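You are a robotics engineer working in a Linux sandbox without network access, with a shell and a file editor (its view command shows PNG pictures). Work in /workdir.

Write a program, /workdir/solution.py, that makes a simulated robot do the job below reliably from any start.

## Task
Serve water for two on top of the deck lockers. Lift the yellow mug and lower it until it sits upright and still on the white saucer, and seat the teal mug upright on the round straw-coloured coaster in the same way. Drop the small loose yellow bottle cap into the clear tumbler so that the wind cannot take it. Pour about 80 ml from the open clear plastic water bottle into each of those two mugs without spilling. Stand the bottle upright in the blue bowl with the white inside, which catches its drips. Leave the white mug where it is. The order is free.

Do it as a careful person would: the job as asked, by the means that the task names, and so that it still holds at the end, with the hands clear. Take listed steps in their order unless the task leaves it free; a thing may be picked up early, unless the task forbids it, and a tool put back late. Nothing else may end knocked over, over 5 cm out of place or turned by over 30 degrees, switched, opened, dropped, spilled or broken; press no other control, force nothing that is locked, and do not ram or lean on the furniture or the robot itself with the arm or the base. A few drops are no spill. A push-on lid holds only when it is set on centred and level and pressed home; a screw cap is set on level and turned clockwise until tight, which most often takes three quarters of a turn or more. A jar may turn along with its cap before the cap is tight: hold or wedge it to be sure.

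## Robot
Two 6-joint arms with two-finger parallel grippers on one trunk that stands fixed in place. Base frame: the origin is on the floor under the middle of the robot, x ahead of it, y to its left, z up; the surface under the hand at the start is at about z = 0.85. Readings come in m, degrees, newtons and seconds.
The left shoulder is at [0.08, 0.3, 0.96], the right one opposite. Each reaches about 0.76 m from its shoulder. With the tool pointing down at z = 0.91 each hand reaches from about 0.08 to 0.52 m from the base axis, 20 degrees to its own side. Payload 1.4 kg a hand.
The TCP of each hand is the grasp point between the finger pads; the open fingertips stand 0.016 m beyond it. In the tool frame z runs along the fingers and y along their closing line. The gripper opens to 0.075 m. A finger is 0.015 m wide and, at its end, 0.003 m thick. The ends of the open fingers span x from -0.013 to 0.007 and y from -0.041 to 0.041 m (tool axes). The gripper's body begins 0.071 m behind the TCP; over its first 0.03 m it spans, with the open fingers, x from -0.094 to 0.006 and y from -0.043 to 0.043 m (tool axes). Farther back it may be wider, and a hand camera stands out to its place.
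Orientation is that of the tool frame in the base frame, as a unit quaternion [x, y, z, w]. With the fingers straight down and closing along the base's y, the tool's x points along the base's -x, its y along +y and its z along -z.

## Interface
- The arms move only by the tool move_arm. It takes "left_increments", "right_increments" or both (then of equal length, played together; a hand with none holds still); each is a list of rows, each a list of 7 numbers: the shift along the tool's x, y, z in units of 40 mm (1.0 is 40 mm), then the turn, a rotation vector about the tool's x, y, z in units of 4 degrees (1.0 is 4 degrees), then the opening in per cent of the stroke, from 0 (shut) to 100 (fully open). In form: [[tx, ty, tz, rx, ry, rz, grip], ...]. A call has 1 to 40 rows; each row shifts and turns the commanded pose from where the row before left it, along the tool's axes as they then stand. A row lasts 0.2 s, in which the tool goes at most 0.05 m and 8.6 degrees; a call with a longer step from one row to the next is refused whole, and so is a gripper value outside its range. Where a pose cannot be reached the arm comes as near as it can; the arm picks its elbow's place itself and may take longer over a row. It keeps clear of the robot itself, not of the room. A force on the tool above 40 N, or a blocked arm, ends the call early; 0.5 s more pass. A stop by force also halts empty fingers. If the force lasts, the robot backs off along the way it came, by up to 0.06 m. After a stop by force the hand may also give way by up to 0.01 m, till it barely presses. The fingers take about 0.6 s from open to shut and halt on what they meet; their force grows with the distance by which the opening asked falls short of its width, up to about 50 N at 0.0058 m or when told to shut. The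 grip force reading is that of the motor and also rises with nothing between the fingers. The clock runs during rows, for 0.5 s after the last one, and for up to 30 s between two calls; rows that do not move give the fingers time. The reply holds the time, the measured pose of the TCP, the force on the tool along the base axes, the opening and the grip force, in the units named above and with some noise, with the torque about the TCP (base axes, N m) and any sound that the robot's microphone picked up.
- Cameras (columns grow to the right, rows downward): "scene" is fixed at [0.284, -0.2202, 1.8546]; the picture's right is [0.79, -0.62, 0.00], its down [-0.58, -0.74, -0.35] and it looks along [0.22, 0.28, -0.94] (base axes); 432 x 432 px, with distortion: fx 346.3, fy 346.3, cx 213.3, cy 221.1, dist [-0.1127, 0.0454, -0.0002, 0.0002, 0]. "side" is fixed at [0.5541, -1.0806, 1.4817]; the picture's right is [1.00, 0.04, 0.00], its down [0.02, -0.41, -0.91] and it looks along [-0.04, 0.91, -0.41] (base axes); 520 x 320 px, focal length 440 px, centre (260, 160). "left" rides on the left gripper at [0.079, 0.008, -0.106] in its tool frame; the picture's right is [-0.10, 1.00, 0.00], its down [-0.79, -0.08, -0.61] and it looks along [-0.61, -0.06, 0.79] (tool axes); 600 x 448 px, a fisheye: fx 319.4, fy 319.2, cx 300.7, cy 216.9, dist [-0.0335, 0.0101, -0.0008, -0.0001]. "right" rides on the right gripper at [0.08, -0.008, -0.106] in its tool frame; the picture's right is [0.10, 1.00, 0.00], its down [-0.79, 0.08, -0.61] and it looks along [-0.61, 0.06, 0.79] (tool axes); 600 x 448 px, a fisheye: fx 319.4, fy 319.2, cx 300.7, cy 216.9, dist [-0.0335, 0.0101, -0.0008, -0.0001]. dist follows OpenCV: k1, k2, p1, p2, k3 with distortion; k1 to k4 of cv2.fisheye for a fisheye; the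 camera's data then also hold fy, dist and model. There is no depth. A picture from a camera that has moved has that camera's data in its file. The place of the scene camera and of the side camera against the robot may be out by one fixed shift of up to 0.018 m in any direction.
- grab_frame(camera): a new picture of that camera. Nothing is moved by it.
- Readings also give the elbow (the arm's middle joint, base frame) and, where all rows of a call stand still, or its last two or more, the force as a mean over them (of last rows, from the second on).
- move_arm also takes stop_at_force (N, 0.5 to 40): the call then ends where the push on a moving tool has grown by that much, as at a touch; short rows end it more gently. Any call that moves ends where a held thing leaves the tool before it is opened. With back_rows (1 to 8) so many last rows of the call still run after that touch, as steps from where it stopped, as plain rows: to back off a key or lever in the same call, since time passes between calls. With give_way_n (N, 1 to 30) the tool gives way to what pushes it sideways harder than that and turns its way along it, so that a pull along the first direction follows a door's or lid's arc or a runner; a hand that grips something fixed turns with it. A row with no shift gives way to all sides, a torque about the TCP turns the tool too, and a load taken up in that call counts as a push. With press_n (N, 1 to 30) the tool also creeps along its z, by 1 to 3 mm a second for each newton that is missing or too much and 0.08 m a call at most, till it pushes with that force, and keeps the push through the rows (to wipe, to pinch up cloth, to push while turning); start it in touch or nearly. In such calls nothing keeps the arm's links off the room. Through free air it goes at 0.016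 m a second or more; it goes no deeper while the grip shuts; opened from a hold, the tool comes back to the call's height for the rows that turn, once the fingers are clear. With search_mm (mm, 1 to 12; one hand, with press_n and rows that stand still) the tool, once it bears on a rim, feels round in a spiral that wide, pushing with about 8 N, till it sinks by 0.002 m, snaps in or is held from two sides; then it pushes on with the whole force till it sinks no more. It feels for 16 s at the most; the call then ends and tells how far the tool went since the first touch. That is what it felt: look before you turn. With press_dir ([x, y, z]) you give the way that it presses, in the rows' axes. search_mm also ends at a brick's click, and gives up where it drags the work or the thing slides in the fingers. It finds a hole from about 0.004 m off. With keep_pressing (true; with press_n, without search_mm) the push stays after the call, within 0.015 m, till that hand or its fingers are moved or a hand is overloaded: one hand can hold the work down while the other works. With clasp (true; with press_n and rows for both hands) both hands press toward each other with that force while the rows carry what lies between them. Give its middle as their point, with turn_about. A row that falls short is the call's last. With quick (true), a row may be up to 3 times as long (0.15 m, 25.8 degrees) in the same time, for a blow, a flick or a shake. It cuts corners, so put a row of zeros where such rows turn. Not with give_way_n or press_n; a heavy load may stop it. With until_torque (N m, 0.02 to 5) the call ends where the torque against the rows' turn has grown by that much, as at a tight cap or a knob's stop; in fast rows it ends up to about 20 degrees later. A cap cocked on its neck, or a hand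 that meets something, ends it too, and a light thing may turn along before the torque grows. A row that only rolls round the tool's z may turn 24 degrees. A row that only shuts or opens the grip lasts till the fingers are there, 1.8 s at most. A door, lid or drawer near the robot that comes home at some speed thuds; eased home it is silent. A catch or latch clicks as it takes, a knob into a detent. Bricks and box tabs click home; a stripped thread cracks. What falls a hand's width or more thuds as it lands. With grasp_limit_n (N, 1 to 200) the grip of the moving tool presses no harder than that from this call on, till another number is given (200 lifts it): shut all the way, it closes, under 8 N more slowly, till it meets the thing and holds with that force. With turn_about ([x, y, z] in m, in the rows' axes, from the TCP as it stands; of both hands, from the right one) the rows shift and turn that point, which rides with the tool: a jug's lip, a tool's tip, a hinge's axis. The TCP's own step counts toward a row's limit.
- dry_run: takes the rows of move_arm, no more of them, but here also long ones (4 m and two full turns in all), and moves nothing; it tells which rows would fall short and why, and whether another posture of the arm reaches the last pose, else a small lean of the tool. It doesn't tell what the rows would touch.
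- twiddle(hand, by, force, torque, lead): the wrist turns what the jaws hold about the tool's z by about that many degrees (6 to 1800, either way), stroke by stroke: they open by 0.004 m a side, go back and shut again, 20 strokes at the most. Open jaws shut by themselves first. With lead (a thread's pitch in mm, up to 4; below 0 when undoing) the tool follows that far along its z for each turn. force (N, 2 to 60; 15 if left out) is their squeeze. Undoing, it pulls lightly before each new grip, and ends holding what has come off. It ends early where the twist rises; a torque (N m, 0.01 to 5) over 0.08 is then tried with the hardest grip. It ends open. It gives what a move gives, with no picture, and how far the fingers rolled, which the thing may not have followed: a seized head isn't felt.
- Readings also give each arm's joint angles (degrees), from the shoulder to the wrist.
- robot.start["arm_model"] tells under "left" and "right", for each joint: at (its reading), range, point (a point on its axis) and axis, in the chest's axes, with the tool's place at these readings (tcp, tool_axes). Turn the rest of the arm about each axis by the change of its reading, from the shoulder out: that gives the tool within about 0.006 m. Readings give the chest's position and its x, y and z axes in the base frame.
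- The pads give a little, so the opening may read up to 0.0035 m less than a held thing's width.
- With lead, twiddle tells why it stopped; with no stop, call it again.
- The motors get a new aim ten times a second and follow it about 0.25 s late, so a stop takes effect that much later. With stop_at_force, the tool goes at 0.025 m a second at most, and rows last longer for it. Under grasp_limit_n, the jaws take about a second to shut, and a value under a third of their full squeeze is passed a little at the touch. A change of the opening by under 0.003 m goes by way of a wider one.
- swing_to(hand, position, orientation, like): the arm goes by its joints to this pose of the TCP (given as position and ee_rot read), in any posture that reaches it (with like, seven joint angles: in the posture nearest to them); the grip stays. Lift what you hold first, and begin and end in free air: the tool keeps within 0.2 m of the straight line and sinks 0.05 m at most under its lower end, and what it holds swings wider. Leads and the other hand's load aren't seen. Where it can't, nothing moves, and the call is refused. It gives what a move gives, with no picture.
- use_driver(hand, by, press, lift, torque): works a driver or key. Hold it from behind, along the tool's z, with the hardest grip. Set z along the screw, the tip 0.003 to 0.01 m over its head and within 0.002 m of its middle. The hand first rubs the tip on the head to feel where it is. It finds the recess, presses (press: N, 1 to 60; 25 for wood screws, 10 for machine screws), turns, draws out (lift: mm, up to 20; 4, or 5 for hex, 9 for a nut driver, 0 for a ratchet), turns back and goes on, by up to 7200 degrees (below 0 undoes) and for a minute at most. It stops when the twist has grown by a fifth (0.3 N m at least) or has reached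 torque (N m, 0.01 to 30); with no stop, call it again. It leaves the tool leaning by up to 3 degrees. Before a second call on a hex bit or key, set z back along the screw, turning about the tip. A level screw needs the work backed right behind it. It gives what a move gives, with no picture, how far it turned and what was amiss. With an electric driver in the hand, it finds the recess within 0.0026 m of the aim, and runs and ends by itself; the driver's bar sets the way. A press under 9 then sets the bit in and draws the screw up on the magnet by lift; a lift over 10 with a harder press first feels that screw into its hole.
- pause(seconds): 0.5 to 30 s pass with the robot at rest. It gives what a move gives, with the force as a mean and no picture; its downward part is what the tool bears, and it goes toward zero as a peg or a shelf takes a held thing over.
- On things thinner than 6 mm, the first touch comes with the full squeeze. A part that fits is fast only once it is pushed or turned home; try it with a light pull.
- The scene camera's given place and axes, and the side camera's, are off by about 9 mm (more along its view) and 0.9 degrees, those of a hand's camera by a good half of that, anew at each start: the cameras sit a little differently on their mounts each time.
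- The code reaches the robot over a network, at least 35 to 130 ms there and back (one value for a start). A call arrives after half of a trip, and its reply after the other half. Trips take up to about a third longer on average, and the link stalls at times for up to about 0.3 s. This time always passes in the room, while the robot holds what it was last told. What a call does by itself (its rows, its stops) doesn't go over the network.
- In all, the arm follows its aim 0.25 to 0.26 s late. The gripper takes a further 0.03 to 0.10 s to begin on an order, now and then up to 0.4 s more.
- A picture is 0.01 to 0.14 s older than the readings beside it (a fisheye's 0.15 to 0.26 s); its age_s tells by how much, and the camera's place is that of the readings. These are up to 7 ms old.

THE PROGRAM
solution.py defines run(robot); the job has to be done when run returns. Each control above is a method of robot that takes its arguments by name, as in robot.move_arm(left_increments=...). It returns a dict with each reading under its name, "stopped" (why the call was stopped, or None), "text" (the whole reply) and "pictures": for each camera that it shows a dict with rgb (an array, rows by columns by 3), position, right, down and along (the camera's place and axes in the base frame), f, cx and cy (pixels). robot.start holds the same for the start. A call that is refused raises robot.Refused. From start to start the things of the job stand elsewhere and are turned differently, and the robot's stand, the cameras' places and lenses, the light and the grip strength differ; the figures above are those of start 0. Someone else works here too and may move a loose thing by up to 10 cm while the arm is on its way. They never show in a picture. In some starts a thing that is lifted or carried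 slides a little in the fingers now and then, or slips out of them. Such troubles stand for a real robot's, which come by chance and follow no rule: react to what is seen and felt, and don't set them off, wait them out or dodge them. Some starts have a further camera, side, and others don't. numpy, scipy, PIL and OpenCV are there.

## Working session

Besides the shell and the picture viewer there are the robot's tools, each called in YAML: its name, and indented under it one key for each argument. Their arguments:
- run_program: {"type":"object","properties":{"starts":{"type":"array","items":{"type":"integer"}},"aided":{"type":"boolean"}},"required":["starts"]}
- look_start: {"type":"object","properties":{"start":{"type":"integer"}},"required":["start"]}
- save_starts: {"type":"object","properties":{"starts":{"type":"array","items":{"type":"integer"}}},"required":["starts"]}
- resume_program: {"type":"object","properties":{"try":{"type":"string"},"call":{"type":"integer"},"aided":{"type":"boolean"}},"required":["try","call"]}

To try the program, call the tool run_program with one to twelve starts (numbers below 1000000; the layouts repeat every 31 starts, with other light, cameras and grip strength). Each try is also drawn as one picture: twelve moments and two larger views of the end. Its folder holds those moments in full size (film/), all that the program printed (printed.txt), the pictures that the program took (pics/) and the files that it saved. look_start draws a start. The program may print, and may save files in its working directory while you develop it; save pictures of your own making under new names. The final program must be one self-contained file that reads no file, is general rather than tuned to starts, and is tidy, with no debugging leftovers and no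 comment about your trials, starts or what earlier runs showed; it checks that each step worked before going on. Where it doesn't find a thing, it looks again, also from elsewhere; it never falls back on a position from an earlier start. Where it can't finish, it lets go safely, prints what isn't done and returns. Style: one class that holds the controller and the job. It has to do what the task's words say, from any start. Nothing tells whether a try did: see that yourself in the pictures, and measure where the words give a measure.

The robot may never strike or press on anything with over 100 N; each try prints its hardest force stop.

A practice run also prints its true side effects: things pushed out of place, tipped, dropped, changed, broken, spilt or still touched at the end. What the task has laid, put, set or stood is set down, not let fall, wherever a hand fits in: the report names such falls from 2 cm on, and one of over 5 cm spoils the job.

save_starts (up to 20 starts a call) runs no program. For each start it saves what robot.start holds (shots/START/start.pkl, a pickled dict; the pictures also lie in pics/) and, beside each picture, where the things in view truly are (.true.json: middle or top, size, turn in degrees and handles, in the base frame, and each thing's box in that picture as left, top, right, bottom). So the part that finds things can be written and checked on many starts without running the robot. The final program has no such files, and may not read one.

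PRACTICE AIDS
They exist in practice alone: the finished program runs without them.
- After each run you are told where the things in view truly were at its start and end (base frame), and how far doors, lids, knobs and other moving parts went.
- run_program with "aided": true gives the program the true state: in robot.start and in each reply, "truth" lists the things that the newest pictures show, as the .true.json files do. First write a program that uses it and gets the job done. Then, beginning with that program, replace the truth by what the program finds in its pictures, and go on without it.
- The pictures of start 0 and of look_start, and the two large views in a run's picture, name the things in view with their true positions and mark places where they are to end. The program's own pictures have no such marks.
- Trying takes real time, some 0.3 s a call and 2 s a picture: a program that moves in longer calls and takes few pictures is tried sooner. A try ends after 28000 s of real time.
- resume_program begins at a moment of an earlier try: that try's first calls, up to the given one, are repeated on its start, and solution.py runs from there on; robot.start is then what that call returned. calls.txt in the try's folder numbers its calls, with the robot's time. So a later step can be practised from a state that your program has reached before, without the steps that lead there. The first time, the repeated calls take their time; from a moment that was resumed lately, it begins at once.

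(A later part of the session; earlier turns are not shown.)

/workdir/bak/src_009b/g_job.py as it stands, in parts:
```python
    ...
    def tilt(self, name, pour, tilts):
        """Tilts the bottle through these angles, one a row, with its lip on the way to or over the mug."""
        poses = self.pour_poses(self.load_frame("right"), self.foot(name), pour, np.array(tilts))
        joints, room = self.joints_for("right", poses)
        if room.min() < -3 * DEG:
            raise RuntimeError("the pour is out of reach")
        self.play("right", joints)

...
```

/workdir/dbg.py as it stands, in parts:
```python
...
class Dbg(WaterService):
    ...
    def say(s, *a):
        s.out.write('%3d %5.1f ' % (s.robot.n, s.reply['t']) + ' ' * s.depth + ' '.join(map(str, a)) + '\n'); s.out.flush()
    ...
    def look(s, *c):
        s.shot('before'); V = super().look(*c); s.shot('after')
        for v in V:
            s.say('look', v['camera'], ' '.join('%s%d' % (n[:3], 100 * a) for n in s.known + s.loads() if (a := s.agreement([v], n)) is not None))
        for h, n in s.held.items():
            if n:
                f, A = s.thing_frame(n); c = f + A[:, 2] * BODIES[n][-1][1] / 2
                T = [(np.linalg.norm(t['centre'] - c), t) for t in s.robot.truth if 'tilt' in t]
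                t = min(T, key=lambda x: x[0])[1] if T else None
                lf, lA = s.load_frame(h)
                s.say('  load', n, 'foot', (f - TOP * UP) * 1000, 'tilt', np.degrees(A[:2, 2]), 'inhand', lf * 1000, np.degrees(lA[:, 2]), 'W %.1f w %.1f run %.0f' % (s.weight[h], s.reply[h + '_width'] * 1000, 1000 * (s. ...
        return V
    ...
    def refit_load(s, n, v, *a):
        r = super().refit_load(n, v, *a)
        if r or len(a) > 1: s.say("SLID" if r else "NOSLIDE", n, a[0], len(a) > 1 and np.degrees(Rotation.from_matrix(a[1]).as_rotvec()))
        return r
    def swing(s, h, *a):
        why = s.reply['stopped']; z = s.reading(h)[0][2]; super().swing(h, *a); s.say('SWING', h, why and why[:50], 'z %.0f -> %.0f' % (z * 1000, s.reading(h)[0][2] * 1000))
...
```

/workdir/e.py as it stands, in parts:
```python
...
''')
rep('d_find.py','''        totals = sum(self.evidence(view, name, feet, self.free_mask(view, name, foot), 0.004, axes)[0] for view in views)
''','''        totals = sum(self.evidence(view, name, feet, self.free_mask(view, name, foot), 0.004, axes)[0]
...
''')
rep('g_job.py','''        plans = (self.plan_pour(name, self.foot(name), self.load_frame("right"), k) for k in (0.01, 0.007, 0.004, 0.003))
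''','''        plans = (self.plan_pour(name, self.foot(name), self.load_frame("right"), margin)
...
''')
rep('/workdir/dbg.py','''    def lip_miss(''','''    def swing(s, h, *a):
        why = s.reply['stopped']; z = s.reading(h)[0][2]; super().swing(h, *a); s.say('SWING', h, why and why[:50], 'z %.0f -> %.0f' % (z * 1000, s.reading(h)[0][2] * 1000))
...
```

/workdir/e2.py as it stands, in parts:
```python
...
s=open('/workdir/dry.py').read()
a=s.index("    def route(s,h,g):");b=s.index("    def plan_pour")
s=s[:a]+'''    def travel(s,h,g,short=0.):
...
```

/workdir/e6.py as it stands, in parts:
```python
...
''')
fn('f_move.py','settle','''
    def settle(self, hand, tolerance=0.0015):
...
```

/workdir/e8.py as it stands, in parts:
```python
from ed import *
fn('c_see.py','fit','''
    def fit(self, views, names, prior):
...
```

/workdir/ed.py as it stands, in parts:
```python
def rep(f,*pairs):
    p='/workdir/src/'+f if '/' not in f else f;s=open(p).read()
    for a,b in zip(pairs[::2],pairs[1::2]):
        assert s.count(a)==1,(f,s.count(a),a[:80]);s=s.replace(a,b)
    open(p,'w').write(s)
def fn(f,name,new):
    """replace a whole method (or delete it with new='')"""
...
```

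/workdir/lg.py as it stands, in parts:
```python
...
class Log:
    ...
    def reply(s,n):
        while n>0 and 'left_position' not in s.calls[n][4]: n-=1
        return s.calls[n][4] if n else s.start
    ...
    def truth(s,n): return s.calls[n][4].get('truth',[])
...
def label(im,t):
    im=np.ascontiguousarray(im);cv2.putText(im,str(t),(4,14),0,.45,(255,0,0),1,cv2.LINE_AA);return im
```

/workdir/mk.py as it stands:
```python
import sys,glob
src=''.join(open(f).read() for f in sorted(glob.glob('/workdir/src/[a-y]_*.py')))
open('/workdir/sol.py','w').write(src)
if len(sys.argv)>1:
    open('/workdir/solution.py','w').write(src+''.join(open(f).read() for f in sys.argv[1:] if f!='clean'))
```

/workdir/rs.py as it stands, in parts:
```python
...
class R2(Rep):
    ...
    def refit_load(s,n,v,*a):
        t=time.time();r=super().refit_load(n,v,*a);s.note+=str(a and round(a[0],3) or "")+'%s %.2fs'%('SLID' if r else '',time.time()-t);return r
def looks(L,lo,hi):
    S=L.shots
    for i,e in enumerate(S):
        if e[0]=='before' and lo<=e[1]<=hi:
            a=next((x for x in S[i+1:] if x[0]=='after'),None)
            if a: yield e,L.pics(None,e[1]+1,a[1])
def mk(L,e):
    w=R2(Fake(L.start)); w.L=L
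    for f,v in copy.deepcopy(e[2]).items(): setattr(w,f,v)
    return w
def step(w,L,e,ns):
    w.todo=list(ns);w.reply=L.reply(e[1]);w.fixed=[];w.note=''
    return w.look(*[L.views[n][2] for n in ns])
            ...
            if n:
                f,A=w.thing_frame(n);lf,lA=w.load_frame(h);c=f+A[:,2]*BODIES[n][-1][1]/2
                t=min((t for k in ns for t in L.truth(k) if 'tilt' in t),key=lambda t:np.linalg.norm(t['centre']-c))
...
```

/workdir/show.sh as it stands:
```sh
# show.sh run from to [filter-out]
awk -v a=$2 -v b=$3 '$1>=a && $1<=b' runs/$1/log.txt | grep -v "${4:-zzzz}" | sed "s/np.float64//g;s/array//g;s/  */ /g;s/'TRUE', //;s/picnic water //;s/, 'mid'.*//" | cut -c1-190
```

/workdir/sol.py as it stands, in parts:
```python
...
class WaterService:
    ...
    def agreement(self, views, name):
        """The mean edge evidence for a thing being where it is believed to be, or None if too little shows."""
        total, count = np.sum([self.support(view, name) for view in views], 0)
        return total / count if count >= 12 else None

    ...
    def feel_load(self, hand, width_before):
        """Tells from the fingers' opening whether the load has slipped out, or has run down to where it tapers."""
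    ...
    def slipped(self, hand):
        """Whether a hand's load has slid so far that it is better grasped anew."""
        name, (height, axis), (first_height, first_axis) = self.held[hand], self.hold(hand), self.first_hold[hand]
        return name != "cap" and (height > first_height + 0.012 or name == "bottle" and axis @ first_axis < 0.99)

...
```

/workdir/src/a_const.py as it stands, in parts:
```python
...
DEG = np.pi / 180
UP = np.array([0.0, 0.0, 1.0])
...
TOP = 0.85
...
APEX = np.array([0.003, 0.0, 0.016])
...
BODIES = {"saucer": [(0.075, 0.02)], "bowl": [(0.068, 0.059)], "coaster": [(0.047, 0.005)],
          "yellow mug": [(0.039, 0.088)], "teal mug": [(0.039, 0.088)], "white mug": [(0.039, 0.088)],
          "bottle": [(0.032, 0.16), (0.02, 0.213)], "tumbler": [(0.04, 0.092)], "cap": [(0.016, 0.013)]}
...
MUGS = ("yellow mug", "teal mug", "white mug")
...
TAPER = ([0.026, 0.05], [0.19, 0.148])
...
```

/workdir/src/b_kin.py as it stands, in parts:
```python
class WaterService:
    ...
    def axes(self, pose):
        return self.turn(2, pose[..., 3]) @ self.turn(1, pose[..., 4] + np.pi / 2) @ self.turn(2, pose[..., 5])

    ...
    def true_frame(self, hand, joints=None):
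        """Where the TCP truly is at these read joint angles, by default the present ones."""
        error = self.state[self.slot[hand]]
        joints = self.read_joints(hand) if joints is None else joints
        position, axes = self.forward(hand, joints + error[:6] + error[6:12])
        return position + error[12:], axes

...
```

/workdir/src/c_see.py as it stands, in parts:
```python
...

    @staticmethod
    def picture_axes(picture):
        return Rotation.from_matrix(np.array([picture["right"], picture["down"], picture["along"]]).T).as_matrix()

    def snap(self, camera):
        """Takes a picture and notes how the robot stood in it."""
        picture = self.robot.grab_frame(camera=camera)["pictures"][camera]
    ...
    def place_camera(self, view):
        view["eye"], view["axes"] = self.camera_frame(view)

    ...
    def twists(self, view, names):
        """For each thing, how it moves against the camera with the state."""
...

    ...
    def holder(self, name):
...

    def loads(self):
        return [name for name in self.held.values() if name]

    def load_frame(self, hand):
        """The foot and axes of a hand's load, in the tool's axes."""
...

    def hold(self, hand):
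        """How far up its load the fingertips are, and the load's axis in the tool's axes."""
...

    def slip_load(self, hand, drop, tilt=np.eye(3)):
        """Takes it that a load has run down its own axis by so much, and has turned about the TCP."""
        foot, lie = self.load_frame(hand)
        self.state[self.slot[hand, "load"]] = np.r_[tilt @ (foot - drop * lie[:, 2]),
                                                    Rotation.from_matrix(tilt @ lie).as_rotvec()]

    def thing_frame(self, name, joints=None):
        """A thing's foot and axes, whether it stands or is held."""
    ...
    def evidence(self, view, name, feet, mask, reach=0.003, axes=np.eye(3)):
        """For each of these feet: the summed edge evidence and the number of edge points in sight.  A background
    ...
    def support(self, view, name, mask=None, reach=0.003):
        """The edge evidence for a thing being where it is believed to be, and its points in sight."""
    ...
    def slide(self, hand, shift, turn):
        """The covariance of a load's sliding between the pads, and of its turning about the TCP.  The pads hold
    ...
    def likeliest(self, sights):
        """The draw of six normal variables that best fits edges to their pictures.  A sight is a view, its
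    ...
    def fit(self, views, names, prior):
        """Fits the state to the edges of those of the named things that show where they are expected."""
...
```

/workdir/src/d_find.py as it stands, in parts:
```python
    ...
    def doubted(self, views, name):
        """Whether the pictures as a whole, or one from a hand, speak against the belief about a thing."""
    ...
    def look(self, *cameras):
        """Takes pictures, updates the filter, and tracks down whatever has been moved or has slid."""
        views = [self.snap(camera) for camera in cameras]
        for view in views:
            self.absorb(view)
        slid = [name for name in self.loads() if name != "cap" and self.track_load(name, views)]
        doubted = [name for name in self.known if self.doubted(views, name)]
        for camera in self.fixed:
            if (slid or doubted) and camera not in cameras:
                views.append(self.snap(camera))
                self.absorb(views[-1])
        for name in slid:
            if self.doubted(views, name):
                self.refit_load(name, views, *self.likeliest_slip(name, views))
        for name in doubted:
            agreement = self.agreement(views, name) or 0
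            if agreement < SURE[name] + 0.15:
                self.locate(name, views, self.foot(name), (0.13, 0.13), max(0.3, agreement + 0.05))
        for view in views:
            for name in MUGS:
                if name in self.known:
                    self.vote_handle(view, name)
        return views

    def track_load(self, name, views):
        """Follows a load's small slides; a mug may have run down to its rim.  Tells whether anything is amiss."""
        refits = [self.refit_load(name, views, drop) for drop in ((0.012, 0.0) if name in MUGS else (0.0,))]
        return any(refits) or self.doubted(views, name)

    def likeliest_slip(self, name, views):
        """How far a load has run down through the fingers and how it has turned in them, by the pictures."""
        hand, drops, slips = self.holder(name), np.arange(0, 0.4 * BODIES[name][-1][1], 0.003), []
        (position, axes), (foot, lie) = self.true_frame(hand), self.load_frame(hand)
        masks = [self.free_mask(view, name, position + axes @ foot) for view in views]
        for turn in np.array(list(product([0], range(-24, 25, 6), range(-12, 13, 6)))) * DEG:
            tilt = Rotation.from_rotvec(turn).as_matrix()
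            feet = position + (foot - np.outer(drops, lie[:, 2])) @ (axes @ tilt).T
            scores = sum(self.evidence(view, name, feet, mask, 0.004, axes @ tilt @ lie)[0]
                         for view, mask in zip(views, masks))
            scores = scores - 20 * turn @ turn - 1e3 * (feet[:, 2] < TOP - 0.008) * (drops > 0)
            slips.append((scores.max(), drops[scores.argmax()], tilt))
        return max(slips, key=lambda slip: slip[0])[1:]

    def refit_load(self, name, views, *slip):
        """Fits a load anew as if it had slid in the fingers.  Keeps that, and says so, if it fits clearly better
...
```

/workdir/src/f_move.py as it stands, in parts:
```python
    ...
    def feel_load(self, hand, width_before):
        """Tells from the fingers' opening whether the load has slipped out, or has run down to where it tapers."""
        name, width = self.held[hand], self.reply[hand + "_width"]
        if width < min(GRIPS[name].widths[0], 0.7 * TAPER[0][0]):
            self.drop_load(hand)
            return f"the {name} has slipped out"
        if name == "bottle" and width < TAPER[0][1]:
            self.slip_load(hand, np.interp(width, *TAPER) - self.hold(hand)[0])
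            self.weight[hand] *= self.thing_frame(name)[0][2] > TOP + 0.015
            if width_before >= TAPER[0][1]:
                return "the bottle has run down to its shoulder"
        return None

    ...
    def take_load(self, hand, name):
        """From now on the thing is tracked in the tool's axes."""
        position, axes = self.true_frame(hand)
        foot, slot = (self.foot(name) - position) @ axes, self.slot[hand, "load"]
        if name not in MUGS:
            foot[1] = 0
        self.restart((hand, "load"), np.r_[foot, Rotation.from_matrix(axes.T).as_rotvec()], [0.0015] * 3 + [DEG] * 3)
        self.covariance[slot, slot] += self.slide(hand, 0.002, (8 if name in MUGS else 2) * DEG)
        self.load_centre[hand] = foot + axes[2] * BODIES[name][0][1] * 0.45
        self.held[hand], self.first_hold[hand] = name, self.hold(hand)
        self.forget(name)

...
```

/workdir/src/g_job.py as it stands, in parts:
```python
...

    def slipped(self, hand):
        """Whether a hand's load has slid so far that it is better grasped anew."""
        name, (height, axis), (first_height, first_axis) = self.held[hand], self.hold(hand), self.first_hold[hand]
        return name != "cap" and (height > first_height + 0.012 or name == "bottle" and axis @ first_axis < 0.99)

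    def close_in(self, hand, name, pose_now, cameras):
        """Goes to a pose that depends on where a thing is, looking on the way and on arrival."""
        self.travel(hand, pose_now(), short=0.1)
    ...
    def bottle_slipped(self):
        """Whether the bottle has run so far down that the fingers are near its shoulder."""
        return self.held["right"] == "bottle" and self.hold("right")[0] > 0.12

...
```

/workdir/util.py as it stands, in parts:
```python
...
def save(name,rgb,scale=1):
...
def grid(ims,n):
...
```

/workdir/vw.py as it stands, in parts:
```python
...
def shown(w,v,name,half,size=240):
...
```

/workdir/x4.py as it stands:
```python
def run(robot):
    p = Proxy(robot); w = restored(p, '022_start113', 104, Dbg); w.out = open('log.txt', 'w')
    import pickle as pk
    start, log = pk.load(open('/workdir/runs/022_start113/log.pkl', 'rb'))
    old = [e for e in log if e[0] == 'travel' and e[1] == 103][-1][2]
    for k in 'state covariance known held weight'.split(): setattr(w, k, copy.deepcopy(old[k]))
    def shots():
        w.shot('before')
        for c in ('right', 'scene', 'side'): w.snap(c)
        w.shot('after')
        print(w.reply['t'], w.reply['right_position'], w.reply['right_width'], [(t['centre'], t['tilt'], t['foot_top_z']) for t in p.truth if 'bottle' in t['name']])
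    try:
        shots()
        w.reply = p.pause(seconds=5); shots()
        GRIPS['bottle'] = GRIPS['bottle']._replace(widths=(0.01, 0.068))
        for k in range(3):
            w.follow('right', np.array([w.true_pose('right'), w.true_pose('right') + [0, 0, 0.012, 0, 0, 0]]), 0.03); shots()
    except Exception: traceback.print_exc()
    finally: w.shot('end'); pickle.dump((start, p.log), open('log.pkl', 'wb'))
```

```bash
cd /workdir; export OMP_NUM_THREADS=1; cat > t22.py <<'E'
from rs import *
L=Log('023_start113');w=None
O=Log('022_start113')
for use in (('right','scene','side'),('right','scene'),('right',)):
  w=None
  for e,ns in looks(L,0,99):
    if w is None: w=mk(L,e);w.first_hold=O.at(103).first_hold
    k=ns[0]-1
    w.reply=L.calls[k][4] if k else O.reply(104)
    w.feel_load('right',0.04)
    w.todo=[n for n in ns if L.views[n][2] in use];w.fixed=[];w.note=''
    V=w.look(*use)
    f,A=w.thing_frame('bottle');c=f+A[:,2]*.1065;t=[t for t in L.truth(ns[-1]) if 'bottle' in t['name']][0]
    print(ns[-1],'foot',(f-TOP*UP)*1000,'tilt',np.degrees(A[:2,2]),t['tilt'],'err',(c-t['centre'])*1000,[int(100*(w.agreement([v],'bottle') or 0)) for v in V],w.note)
E
python t22.py | cut -c1-200
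```

```text
3 foot [ 550. -211.    5.] tilt [-13.  -10.7] 17 err [-4.1 -3.9 -1.1] [-4, 57, 58] SLID 0.49s0.003 0.63s
7 foot [ 549.9 -211.4    4.5] tilt [-13.1 -10.6] 18 err [-4.4 -4.1 -1.8] [-6, 59, 60]  0.57s0.003 0.69s
11 foot [ 549.1 -216.3    4.6] tilt [-12.   -8.2] 15 err [-4.2 -4.5 -1.3] [-6, 59, 60]  0.66s0.003 0.58s
15 foot [ 545.3 -226.1    3.5] tilt [-10.  -5.] 12 err [-3.3 -5.5 -1. ] [-9, 53, 64]  0.63s0.003 0.65s
19 foot [ 536.3 -236.9    1.4] tilt [-6.8 -1.9] 7 err [-4.4 -6.6 -0.9] [-22, 44, 65]  0.39s0.003 0.62s
3 foot [ 550.1 -211.1   -3.9] tilt [-13.4 -10.5] 17 err [ -4.9  -3.7 -10.2] [7, 59] SLID 0.31s 0.41s
7 foot [ 551.2 -212.3    2.1] tilt [-13.6 -10.4] 18 err [-4.2 -4.6 -4.3] [8, 60]  0.27s0.003 0.41s
11 foot [ 551.2 -216.     2.6] tilt [-12.7  -8.2] 15 err [-3.5 -4.2 -3.7] [-3, 61]  0.38s0.003 0.40s
15 foot [ 547.  -225.3   -1.3] tilt [-10.7  -5.5] 12 err [-3.  -5.5 -6.2] [0, 56]  0.31s
19 foot [ 540.  -234.7   -2. ] tilt [-8.1 -2.8] 7 err [-3.1 -5.9 -4.7] [-6, 46]  0.29s0.003 0.41s
3 foot [ 610.8 -208.7   -6.6] tilt [-29. -10.] 17 err [ 27.   -0.3 -24.6] [24]  0.12s0.03SLID 0.13s
7 foot [ 607.  -189.    34.7] tilt [-32.  -15.3] 18 err [17.5  9.5 10.3] [30]  0.22s
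11 foot [ 648.  -154.4   53.1] tilt [-38.6 -20.9] 15 err [45.3 33.7 12.5] [55] SLID 0.22s
15 foot [ 645.8 -155.9   61.6] tilt [-38. -20.] 12 err [45.1 36.9 23.1] [53]  0.21s
19 foot [ 649.8 -154.3   65.6] tilt [-38.1 -20. ] 7 err [51.1 42.6 28.1] [33]  0.21s
```

```bash
cd /workdir; export OMP_NUM_THREADS=1; cat > rs2.py <<'E'
"""continuous replay of every carry; prints worst errors, the most run and when it first counts as slipped"""
from rs import *
for run in sys.argv[1:]:
    L=Log(run);w=None;out=[];worst=None
    def flush():
        if worst: out.append('%s@%d %.0fmm %.0f° run%.0f%s;'%tuple(worst))
    for e,ns in looks(L,0,9999):
        if w is None or w.held!=e[2]['held']:
            flush();w=mk(L,e);worst=None
        if not [n for n in w.loads() if n!='cap']: continue
        V=step(w,L,e,ns)
        for h,n in w.held.items():
            if n:
                f,A=w.thing_frame(n);c=f+A[:,2]*BODIES[n][-1][1]/2
                worst=worst or [n[:3],ns[-1],0,0,0,'']
                worst[4]=max(worst[4],1000*(w.hold(h)[0]-w.first_hold[h][0]))
                if w.slipped(h) and not worst[5]: worst[5]=' SLIP@%d'%ns[-1]
                T=[t for k in ns for t in L.truth(k) if 'tilt' in t and t['name'][-3:]==n[-3:]]
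                if not T: continue
                t=min(T,key=lambda t:np.linalg.norm(t['centre']-c))
                if np.linalg.norm(t['centre']-c)>.06: continue
                worst[2]=max(worst[2],abs(c[2]-t['centre'][2])*1000);worst[3]=max(worst[3],abs(np.degrees(np.arccos(A[2,2]))-t['tilt']))
    flush();print(run[4:],' '.join(out),flush=True)
E
(python rs2.py $(ls runs | grep '^02[02]' | awk 'NR%2==0') > r0.txt 2>&1 &  python rs2.py $(ls runs | grep '^02[02]' | awk 'NR%2==1') > r12.txt 2>&1; wait); cat r0.txt r12.txt | cut -c1-220
```

```text
Still running in the background as job /tmp/bash_jobs.1000/ce37f7536218 (pid 9657).
```

```bash
cd /workdir; cat r0.txt r12.txt | cut -c1-220; ps aux | grep rs2 | head -3 | cut -c1-150; free -m | head -2
```

```text
start48 tea@59 3mm 4° run3; yel@112 2mm 1° run2; bot@150 2mm 1° run2; yel@307 5mm 1° run1; yel@465 3mm 2° run1;
start65 yel@62 1mm 1° run0; bot@100 2mm 1° run0; tea@239 5mm 3° run1; yel@274 1mm 0° run1;
start69 yel@59 7mm 2° run1; bot@92 4mm 2° run4; tea@241 2mm 4° run1; yel@297 6mm 2° run2;
start72 tea@60 2mm 4° run3; yel@116 3mm 1° run1; bot@158 3mm 2° run0; yel@287 2mm 2° run1;
start106 tea@67 1mm 2° run1; yel@107 1mm 2° run0; bot@140 43mm 66° run106 SLIP@200; yel@323 3mm 3° run0; bot@370 3mm 1° run1;
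start108 tea@87 3mm 5° run1; yel@131 3mm 1° run1; bot@167 3mm 2° run1; yel@296 1mm 1° run0;
start111 tea@61 1mm 2° run1; yel@108 2mm 2° run0; bot@144 8mm 1° run0; yel@307 2mm 1° run0;
start113 yel@55 1mm 1° run0; bot@101 0mm 0° run0;
start57 yel@64 3mm 2° run0; bot@101 4mm 5° run19 SLIP@195; tea@285 2mm 3° run3; yel@339 3mm 1° run1;
start98 tea@61 4mm 1° run1; yel@104 1mm 1° run0; bot@138 3mm 1° run1; yel@276 2mm 3° run0;
start35 yel@63 2mm 1° run0; bot@96 3mm 2° run0; tea@230 0mm 3° run4; yel@274 3mm 1° run0;
start57 yel@61 2mm 2° run0; bot@96 7mm 5° run15 SLIP@343; tea@393 4mm 4° run5; yel@504 2mm 1° run2;
start68 yel@59 3mm 1° run0; bot@91 4mm 2° run1; tea@218 2mm 1° run0; yel@275 1mm 1° run0;
start71 yel@60 2mm 1° run0; bot@103 2mm 2° run3; tea@235 2mm 1° run3; yel@286 2mm 1° run2;
start104 tea@62 6mm 3° run3; tea@137 1mm 1° run1; yel@183 1mm 1° run0; bot@227 3mm 1° run2; yel@374 0mm 0° run0;
start107 yel@61 2mm 1° run0; bot@99 3mm 1° run0; tea@256 2mm 2° run0; yel@295 5mm 3° run5;
start109 tea@62 0mm 2° run0; tea@97 1mm 2° run0; yel@134 1mm 0° run0; bot@172 3mm 2° run7; yel@325 2mm 1° run20 SLIP@325;
start112 tea@65 1mm 1° run0; yel@115 1mm 1° run0; bot@151 2mm 1° run0; tea@281 3mm 1° run0; yel@335 2mm 1° run0;
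start115 tea@63 0mm 2° run1; yel@102 2mm 4° run1; bot@147 5mm 1° run0; yel@298 1mm 2° run0;
start95 tea@66 2mm 1° run0; yel@111 1mm 1° run0; bot@150 4mm 2° run45 SLIP@150; bot@195 2mm 1° run3 SLIP@270;
agent     9988  0.0  0.0   4320  2644 ?        S    05:04   0:00 grep rs2
               total        used        free      shared  buff/cache   available
Mem:            3987         359        3186          13         677        3627
```

```bash
cd /workdir; export OMP_NUM_THREADS=1; python rs.py 022_start106 136 204 | cut -c1-200 | tail -9;  bash show.sh 022_start106 194 204 'travel\|  -> ' | cut -c1-190 | head -20
```

```text
150 leriscsi [87.8  1.1 17.3] [ -0.8 -14.1] tilt 1.2/2 err [ 0.3 -0.9  1.2] run 1 [84, 68, 56, 74]  1.00s
156 rile [87.5  1.2 16.6] [ -0.8 -13.4] tilt 66.3/66 err [0.3 0.6 2.2] run 1 [74, 81]  0.34s
162 rile [87.1  1.1 16.9] [ -0.8 -13.3] tilt 66.0/66 err [ 1.1 -1.   1.6] run 1 [74, 83]  0.43s
176 leri [89.   1.3 17.6] [ -0.8 -13.7] tilt 0.9/1 err [ 1.5 -0.7 -2.3] run 2 [71, 61]  0.41s
179 scri [88.3  1.2 15.8] [ -0.7 -13.6] tilt 1.1/1 err [ 0.6 -0.3  0.4] run 1 [59, 57]  0.36s
184 leri [88.   1.  15.9] [ -0.7 -13.5] tilt 0.2/1 err [ 1.2 -1.4  0.5] run 1 [87, 54]  0.39s
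190 rile [88.   1.  15.9] [ -0.7 -13.9] tilt 66.2/66 err [ 0.6 -0.3  1.4] run 1 [69, 77]  0.40s
200 leri [94.5  1.2  7.1] [-0.6 -1.5] tilt 11.8/1 err [11.2  9.3 -8.7] run 10 [65, 32] SLID 0.39s
203 scri [95.3  1.1  7.2] [-0.5 -0.6] tilt 12.5/1 err [ 12.8  10.1 -10.4] run 11 [-8, 31]  0.34s0.006 0.29s
194 375.1 !! RuntimeError('the right arm stopped: stopped in row 3 (right hand): the arm was blocked; the commanded pose is now the measured one')
194 375.1 recover
195 381.5 survey
200 386.8 look left bow63 sau99 whi57 tum97 tea70 yel79 bot71
200 386.8 look right tea80 bot60
200 386.8 load bottle foot [ 714.2 -231. 68.4] tilt [-1.7 0.2] inhand [90.1 1.5 16.9] [-55.5 -0.7 -14.2] W 4.2 w 59.1 ('bottle', [0.711, -0.231, 1.025], 'tilt', 1, [0.918, 1.133]
200 386.8 things bow [ 508.4 -315.4] sau [658.9 65.1] coa [ 671.9 -129.9] whi [ 671. -419.3] tum [429.8 102.2] tea [ 670.5 -128. ] yel [526.8 0.9]
200 386.8 fill teal mug
200 386.8 pick bottle [ 508.4 -315.4 857. ]
200 386.8 plan_pour teal mug [ 670.5 -128. 856.1] . 0.01
203 393.7 look scene bow88 sau99 coa68 whi97 tum99 tea65 yel63 bot55
203 393.7 look right tea76 bot61
203 393.7 load bottle foot [ 714.2 -231. 67.8] tilt [-1.6 0.1] inhand [90. 1.5 16.7] [-55.5 -0.7 -14.3] W 4.2 w 59.1 ('bottle', [0.711, -0.231, 1.025], 'tilt', 1, [0.917, 1.132]
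```

```bash
cd /workdir; export OMP_NUM_THREADS=1; cat > t23.py <<'E'
from rs import *
from vw import shown
L=Log('022_start106');w=None;ims=[]
class D(R2):
    def refit_load(s,n,V,*a):
        b=[np.round(s.support(v,n),1) for v in V];f0=s.load_frame('right')
        if s.show: ims.extend(label(shown(s,v,n,.13,320),'before') for v in V)
        r=super().refit_load(n,V,*a)
        print('  refit',b,f0[0]*1000,np.degrees(f0[1][1:,2]),'->',[np.round(s.support(v,n),1) for v in V],r)
        if s.show: ims.extend(label(shown(s,v,n,.13,320),'after') for v in V)
        return r
for e,ns in looks(L,136,199):
    if w is None: w=mk(L,e);w.__class__=D
    if not w.loads(): w=None;continue
    w.show=ns[-1]==200;print(ns)
    V=step(w,L,e,ns)
print([ (v['camera'],[(n[:3],int(100*(w.agreement([v],n) or 0))) for n in w.known]) for v in V])
save('a.png',grid(ims,4))
E
python t23.py | tail -7 | cut -c1-250
```

```text
[183, 184]
  refit [array([65.1, 75. ]), array([10.8, 20. ])] [88.   1.  15.9] [ -0.7 -13.5] -> [array([65.3, 75. ]), array([10.8, 20. ])] False
[189, 190]
  refit [array([16.3, 24. ]), array([24.7, 32. ])] [88.   1.  15.9] [ -0.7 -13.9] -> [array([16.6, 24. ]), array([24.7, 32. ])] False
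[199, 200]
  refit [array([14.4, 19. ]), array([ 7., 24.])] [92.1  1.  17.3] [ -0.6 -14. ] -> [array([19.5, 29. ]), array([10.5, 32. ])] True
[('left', [('bow', 68), ('sau', 97), ('coa', 0), ('whi', 60), ('tum', 94), ('tea', 64), ('yel', 72)]), ('right', [('bow', 0), ('sau', 0), ('coa', 0), ('whi', 0), ('tum', 0), ('tea', 78), ('yel', 0)])]
```

View /workdir/v/a.png

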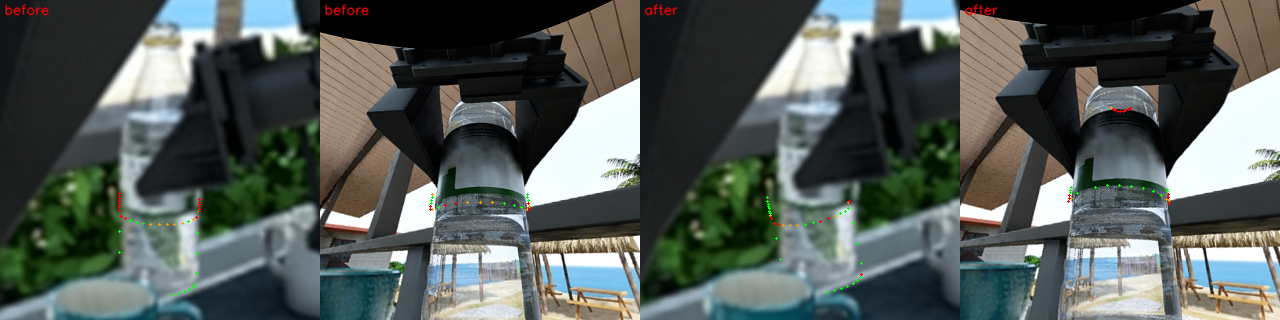

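```bash
cd /workdir; export OMP_NUM_THREADS=1; cat > e9.py <<'E'
from ed import *
fn('c_see.py', 'hold', '''
    def set_load(self, hand, frame):
        self.state[self.slot[hand, "load"]] = np.r_[frame[0], Rotation.from_matrix(frame[1]).as_rotvec()]

    @staticmethod
    def hold_height(frame):
        """How far up a load with this frame the fingertips are."""
        return (APEX - frame[0]) @ frame[1][:, 2]
''')
fn('c_see.py', 'slip_load', '''
    @staticmethod
    def slid(frame, drop, tilt=np.eye(3)):
        """A load's frame after it has run down its own axis by so much, and has turned about the TCP."""
        return (frame[0] - np.multiply.outer(drop, frame[1][:, 2])) @ tilt.T, tilt @ frame[1]
''')
rep('d_find.py', '*self.likeliest_slip(name, views))', 'self.likeliest_slip(name, views))')
fn('d_find.py', 'track_load', '''
    def track_load(self, name, views):
        """Follows a load's small slides; a mug may have run down to its rim.  Tells whether anything is amiss."""
        refits = [self.refit_load(name, views, self.slid(self.load_frame(self.holder(name)), drop))
                  for drop in ((0.012, 0.0) if name in MUGS else (0.0,))]
        return any(refits) or self.doubted(views, name)
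''')
fn('d_find.py', 'likeliest_slip', '''
    def likeliest_slip(self, name, views):
        """The frame that fits the pictures best, of all to which a load may have slid since it was grasped."""
        hand, slips = self.holder(name), []
        (position, axes), first = self.true_frame(hand), self.first_hold[hand]
        highest = np.interp(self.reply[hand + "_width"], *TAPER) + 0.01 if name == "bottle" else BODIES[name][0][1]
        drops, masks = np.arange(0, highest - self.hold_height(first), 0.003), self.masks_of(name, views)
        for turn in np.array(list(product([0], range(-24, 25, 6), range(-12, 13, 6)))) * DEG:
            feet, lie = self.slid(first, drops, Rotation.from_rotvec(turn).as_matrix())
            places = position + feet @ axes.T
            scores = sum(self.evidence(view, name, places, mask, 0.004, axes @ lie)[0] for view, mask in masks)
            scores = scores - 40 * turn @ turn - 100 * drops - 1e3 * (places[:, 2] < TOP - 0.008) * (drops > 0)
            slips.append((scores.max(), feet[scores.argmax()], lie))
        return max(slips, key=lambda slip: slip[0])[1:]
'''.replace('self.masks_of(name, views)', '[(view, self.masks(view, [name])[name]) for view in views]').replace(
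'''        drops, masks = np.arange(0, highest - self.hold_height(first), 0.003), [''', '''        drops = np.arange(0, highest - self.hold_height(first), 0.003)
        masks = ['''))
fn('d_find.py', 'refit_load', '''
    def refit_load(self, name, views, start):
        """Fits a load anew from this frame on.  Keeps that, and says so, if it has not crept upward and fits
        better, by the more the farther it has gone."""
        hand, before = self.holder(name), (self.state.copy(), self.covariance.copy())
        total, count = np.sum([self.support(view, name) for view in views], 0)
        slot, old = self.slot[hand, "load"], self.load_frame(hand)
        self.set_load(hand, start)
        prior, spread = self.state.copy(), self.slide(hand, 0.007, 7 * DEG)
        root, sights = np.linalg.cholesky(spread), []
        for view in views:
            self.place_camera(view)
            edges = self.edges(view, self.masks(view, [name]))
            if edges:
                sights.append((view, edges, self.twists(view, [name])[name][:, slot] @ root))
        self.state[slot] += root @ self.likeliest(sights)
        self.covariance[slot, slot] += spread
        self.fit(views, [name], prior)
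        new = self.load_frame(hand)
        shift = np.linalg.norm(new[0] - old[0] + np.outer([0, BODIES[name][-1][1]], (new[1] - old[1])[:, 2]), axis=-1)
        gain = sum(self.support(view, name)[0] for view in views) - total
        slid = (gain > 2 + 0.04 * count + 300 * min(shift.max(), 0.025)
                and self.hold_height(new) > self.hold_height(self.first_hold[hand]) - 0.007)
        if not slid:
            self.state, self.covariance = before
        for view in views:
            self.place_camera(view)
        return slid
''')
rep('f_move.py', '''            self.slip_load(hand, np.interp(width, *TAPER) - self.hold(hand)[0])
''', '''            frame = self.load_frame(hand)
            self.set_load(hand, self.slid(frame, np.interp(width, *TAPER) - self.hold_height(frame)))
''', 'name, self.hold(hand)', 'name, self.load_frame(hand)')
fn('g_job.py', 'slipped', '''
    def slipped(self, hand):
        """Whether a hand's load has slid so far that it is better grasped anew."""
        name, now, first = self.held[hand], self.load_frame(hand), self.first_hold[hand]
        turned = name == "bottle" and now[1][:, 2] @ first[1][:, 2] < np.cos(8 * DEG)
        return turned or name != "cap" and self.hold_height(now) > self.hold_height(first) + 0.012
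''')
rep('g_job.py', 'self.hold("right")[0] > 0.12', 'self.hold_height(self.load_frame("right")) > 0.12')
rep('/workdir/lg.py', 'w.hold(h)', 'w.load_frame(h)')
for f in ('rs.py', 'rs2.py'): rep('/workdir/' + f, 'w.hold(h)[0]-w.first_hold[h][0]', 'w.hold_height(w.load_frame(h))-w.hold_height(w.first_hold[h])')
rep('/workdir/rs.py', 'str(a and round(a[0],3) or "")+', '')
rep('/workdir/dbg.py', 's.hold(h)[0] - s.first_hold[h][0]', 's.hold_height(s.load_frame(h)) - s.hold_height(s.first_hold[h])',
 '''if r or len(a) > 1: s.say("SLID" if r else "NOSLIDE", n, a[0], len(a) > 1 and np.degrees(Rotation.from_matrix(a[1]).as_rotvec()))''', '''if r: s.say("SLID", n)''',
 '''    def swing(s, h, *a):''', '''    def likeliest_slip(s, n, v):
        r = super().likeliest_slip(n, v); s.say('WIDE', n, r[0] * 1000, np.degrees(r[1][:, 2])); return r
    def swing(s, h, *a):''')
E
python e9.py && python mk.py && (python t22.py | cut -c1-160 & python rs.py 022_start106 136 230 | cut -c1-160 | tail -7 > r0.txt;  python rs.py 022_start109 320 335 | cut -c1-160 >> r0.txt; python rs.py 022_start95 145 158 | cut -c1-160 >> r0.txt; wait; cat r0.txt)
```

```text
3 foot [ 550. -211.    5.] tilt [-13.  -10.7] 17 err [-4.1 -3.9 -1.1] [-4, 57, 58] SLID 0.56s 0.49s
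7 foot [ 549.9 -211.4    4.5] tilt [-13.1 -10.6] 18 err [-4.4 -4.1 -1.8] [-6, 59, 60]  0.53s 0.47s
11 foot [ 549.1 -216.3    4.6] tilt [-12.   -8.2] 15 err [-4.2 -4.5 -1.3] [-6, 59, 60]  0.48s 0.56s
15 foot [ 545.3 -226.1    3.5] tilt [-10.  -5.] 12 err [-3.3 -5.5 -1. ] [-9, 53, 64]  0.54s 0.60s
19 foot [ 536.3 -236.9    1.4] tilt [-6.8 -1.9] 7 err [-4.4 -6.6 -0.9] [-22, 44, 65]  0.58s 0.50s
3 foot [ 550.1 -211.1   -3.9] tilt [-13.4 -10.5] 17 err [ -4.9  -3.7 -10.2] [7, 59] SLID 0.23s 0.35s
7 foot [ 551.2 -212.3    2.1] tilt [-13.6 -10.4] 18 err [-4.2 -4.6 -4.3] [8, 60]  0.30s 0.37s
11 foot [ 551.2 -216.     2.6] tilt [-12.7  -8.2] 15 err [-3.5 -4.2 -3.7] [-3, 61]  0.33s 0.36s
15 foot [ 547.  -225.3   -1.3] tilt [-10.7  -5.5] 12 err [-3.  -5.5 -6.2] [0, 56]  0.54s
19 foot [ 540.  -234.7   -2. ] tilt [-8.1 -2.8] 7 err [-3.1 -5.9 -4.7] [-6, 46]  0.40s 0.55s
3 foot [ 526.  -241.6   -5.3] tilt [-5.7 -0.7] 17 err [-14.7 -15.9  -7.3] [14]  0.14s 0.20s
7 foot [ 526.2 -239.     0.2] tilt [-6.1 -0.7] 18 err [-15.2 -13.3  -1.9] [-10]  0.15s 0.23s
11 foot [ 518.4 -246.7   40. ] tilt [-2.2  4. ] 15 err [-16.8 -12.2  37.2] [39]  0.21sSLID 0.24s
15 foot [ 521.8 -243.7   39.6] tilt [-2.4  4.2] 12 err [-12.6  -5.8  36.7] [37]  0.13sSLID 0.21s
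19 foot [ 524.4 -245.2    1.4] tilt [-2.3  3.7] 7 err [-7.9 -4.3 -0.5] [26]  0.18s
200 leri [92.1  1.  17.3] [ -0.6 -14. ] tilt 0.8/1 err [ 1.5  1.  -5.6] run 5 [74, 29]  0.37s
203 scri [92.6  1.  16.9] [ -0.5 -14.2] tilt 1.2/1 err [ 0.8  0.8 -5.5] run 6 [55, 27]  0.34s
208 leri [91.4  0.7 14.2] [ -0.5 -13.5] tilt 0.8/0 err [-0.1 -0.8 -2.2] run 4 [0, 54]  0.26s
214 rile [90.5  0.7 12.8] [ -0.6 -12.6] tilt 66.9/66 err [-0.  -2.1  1.1] run 3 [57, 85]  0.44s
218 rile [89.4  0.8 14.1] [ -0.8 -13. ] tilt 65.9/66 err [ 0.5 -1.5  2. ] run 2 [69, 87] SLID 0.44s
228 leri [90.3  0.9 13.7] [ -0.8 -13.1] tilt 0.2/1 err [ 0.7 -0.  -1.8] run 3 [80, 58]  0.47s
232 scri [89.8  1.  13.5] [ -0.8 -13.4] tilt 1.3/1 err [-0.3 -0.6 -0.9] run 2 [41, 53]  0.49s
325 lescsi [60.8 27.5 79.2] [  5. -45.] tilt 5.0/6 err [ 17.6 -15.6   1.2] run 16 [60, 0, 74] SLID 0.45s 0.52s
329 lescsi [60.7 27.4 84.1] [  5.6 -46.2] tilt 5.0/5 err [21.8 -6.6 -2.1] run 19 [84, 0, 82] SLID 0.53s 0.48s
333 lescsi [60.9 27.7 84.4] [  5.4 -46. ] tilt 3.0/3 err [ 19.2 -13.1  -2.1] run 19 [79, 0, 80]  0.52s 0.51s
150 riscsi [130.8   1.9  14.7] [-0.6 -9.8] tilt 0.8/0 err [-4.8 -0.   0.1] run 44 [68, 47, 74]  0.39sSLID 0.63s
157 leri [130.9   2.1  16.3] [ -0.5 -10.1] tilt 1.0/1 err [-4.2 -0.2  0.3] run 45 [72, 52]  0.45s
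160 risc [130.6   2.   16.6] [ -0.6 -10.5] tilt 0.3/0 err [-4.2 -0.4  1.1] run 44 [52, 51]  0.36s
```

```bash
cd /workdir; cat dryall.sh; cat dry.py | head -70; bash dryall.sh 0 30 2>&1 | cut -c1-170 | head -50
```

```text
export OMP_NUM_THREADS=1; cd /workdir; python mk.py
timeout 560 python dry.py $(seq $1 2 $2) > d0.txt 2>&1 &
timeout 560 python dry.py $(seq $(($1+1)) 2 $2) > d1.txt 2>&1; wait
cat d0.txt d1.txt | grep -v "Water is served" | sed 's/cap:l p[0-9]* //;s/pour(/(/g;s/bot:r //' | cut -c1-150 | head -${3:-45}
"""kinematic dry test of the planner on all layouts"""
import sys,time,traceback
from off import *
class Kin:
    class Refused(Exception): pass
    def __init__(s,start): s.start=start;s.r=dict(start);s.t=0;s.rows=0
    def move_arm(s,**k):
        for h in SIDE:
            if h+'_increments' in k:
                p=np.array(s.r[h+'_position']);R=Rotation.from_quat(s.r[h+'_ee_rot'])
                for row in k[h+'_increments']:
                    assert np.linalg.norm(row[:3])*.04<.05 and np.linalg.norm(row[3:6])*4<8.6
                    p=p+R.apply(np.array(row[:3])*.04);R=R*Rotation.from_rotvec(np.radians(row[3:6])*4);s.t+=.2
                s.t+=.6;wd=row[6]*.00075
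                if wd==0: wd={200:.006,15:.029,45:.06}[s.lim[h] if 'grasp_limit_n' not in k else k['grasp_limit_n']]
                if 'grasp_limit_n' in k:s.lim[h]=k['grasp_limit_n']
                s.r=dict(s.r,**{h+'_position':p,h+'_ee_rot':R.as_quat(),h+'_width':wd,'t':s.t,'stopped':None,'text':''})
        return s.r
    lim={}
def why(w,hand,p):
    S,room=w.arm_spheres(hand,p,w.own_spheres(hand));ob=w.obstacles(hand)
    g=w.gaps(S[:,None],ob);i=g.argmin();g2=w.gaps(S[:,None],w.obstacles())
    print('   ',p[:3]*1000,np.degrees(p[3:]),'room %.1f'%np.degrees(room),np.degrees(w.joints_for(hand,p)[0]),'gap',i,S[i]*1000,'%.1f'%(g[i]*1000),'w/o arm %.1f'%(g2.min()*1000))
class Dry(WaterService):
    def sag(s,h,j): return 0*j+1e-9
    def snap(s,c): return {'camera':c}
    def calibrate_mount(s,v): return True
    def look(s,*c): return [{}]*len(c)
    def agreement(s,v,n): return 1
    def age(s,v): pass
    def check_bottle(s,v=()): pass
    def survey(s):
        if not s.known:
            for n in s.W: s.put(n,s.W[n])
            s.handle=dict(s.Y)
        for h in SIDE:
            if not s.held[h]: s.travel(h,s.polar(h,*LOOKOUTS[0][h]))
    def splash(s,p,t): super().splash(p,np.radians(90))
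    def measure(s,v,n): return 80
    def pick(s,n,g,*a):
        if s.holder(n): return s.holder(n)
        h=super().pick(n,g,*a);p=s.true_pose(h);s.log.append(f'{n[:3]}:{h[0]} p{np.degrees(p[4]):.0f}');return h
    def place(s,h,g):
        n=s.held[h];super().place(h,g)
        if not s.seated(n): s.log.append('@%.2f,%.2f'%tuple(s.foot(n)[:2]))
    def travel(s,h,g,short=0.):
        s.real=True
        try: super().travel(h,g,short)
        except RuntimeError:
            import inspect
            print('   in',[f.function for f in inspect.stack()[1:4]],s.held);why(s,h,s.true_pose(h));why(s,h,g);raise
        finally: s.real=False
    real=False
    def route(s,h,*a):
        P=super().route(h,*a)
        if s.real and P is not None:
            G=s.clearance(h,P,s.own_spheres(h),s.obstacles(h));s.gap=min(s.gap,G[20:60].min())
            if s.held[h] not in(None,'cap'):
                z=(P[:,:3]+s.axes(P)@s.load_frame(h)[0])[:,2].max()-TOP
                if z>(.105 if s.held[h]=='bottle' else .06): s.log.append('^%.0f'%(z*1000))
        return P
    def plan_pour(s,n,f,l,m):
        r=super().plan_pour(n,f,l,m)
        if m<.01 and r: s.log.append('pour(%.0f,%.0f,%.0fmm)'%(np.degrees(r[0][0]-s.bearing('right',f)),np.degrees(r[0][1]-r[0][0])-90,r[0][2]*1000))
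        return r
def perturb(w,i):
    g=np.random.default_rng(i)
    for h in SIDE: w.state[w.slot[h]]=w.spread[w.slot[h]]*g.standard_normal(15).clip(-2,2)*np.r_[[.9]*6,[0]*6,[.3]*3]
    if i>=62:
        n=g.choice(list(w.W))
Traceback (most recent call last):
  File "/workdir/dry.py", line 77, in <module>
    try: w.serve()
         ~~~~~~~^^
  File "/workdir/sol.py", line 1768, in serve
    self.attempt(self.seat, "cap")
    ~~~~~~~~~~~~^^^^^^^^^^^^^^^^^^
  File "/workdir/sol.py", line 1754, in attempt
    if self.tried(step, *arguments):
       ~~~~~~~~~~^^^^^^^^^^^^^^^^^^
  File "/workdir/sol.py", line 1745, in tried
    step(*arguments)
    ~~~~^^^^^^^^^^^^
  File "/workdir/sol.py", line 1478, in seat
    self.place(self.pick(name, self.goal_of(name), plan), lambda: self.goal_of(name))
               ~~~~~~~~~^^^^^^^^^^^^^^^^^^^^^^^^^^^^^^^^
  File "/workdir/dry.py", line 42, in pick
    h=super().pick(n,g,*a);p=s.true_pose(h);s.log.append(f'{n[:3]}:{h[0]} p{np.degrees(p[4]):.0f}');return h
  File "/workdir/sol.py", line 1361, in pick
    self.close_in(hand, name, lambda: sum(self.grasp_poses(name, self.foot(name), grasp)), [hand])
    ~~~~~~~~~~~~~^^^^^^^^^^^^^^^^^^^^^^^^^^^^^^^^^^^^^^^^^^^^^^^^^^^^^^^^^^^^^^^^^^^^^^^^^^^^^^^^^
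  File "/workdir/sol.py", line 1331, in close_in
    seen = name and self.sees(on_the_way, name)
                    ~~~~~~~~~^^^^^^^^^^^^^^^^^^
  File "/workdir/sol.py", line 742, in sees
    total, count = np.sum([self.support(view, name) for view in views], 0)
                           ~~~~~~~~~~~~^^^^^^^^^^^^
  File "/workdir/sol.py", line 513, in support
    foot, axes = self.thing_frame(name, view["joints"])
                                        ~~~~^^^^^^^^^^
KeyError: 'joints'
0  gap 35 sim 32 cpu 1
Traceback (most recent call last):
  File "/workdir/dry.py", line 77, in <module>
    try: w.serve()
         ~~~~~~~^^
  File "/workdir/sol.py", line 1768, in serve
    self.attempt(self.seat, "cap")
    ~~~~~~~~~~~~^^^^^^^^^^^^^^^^^^
  File "/workdir/sol.py", line 1754, in attempt
    if self.tried(step, *arguments):
       ~~~~~~~~~~^^^^^^^^^^^^^^^^^^
  File "/workdir/sol.py", line 1745, in tried
    step(*arguments)
    ~~~~^^^^^^^^^^^^
```

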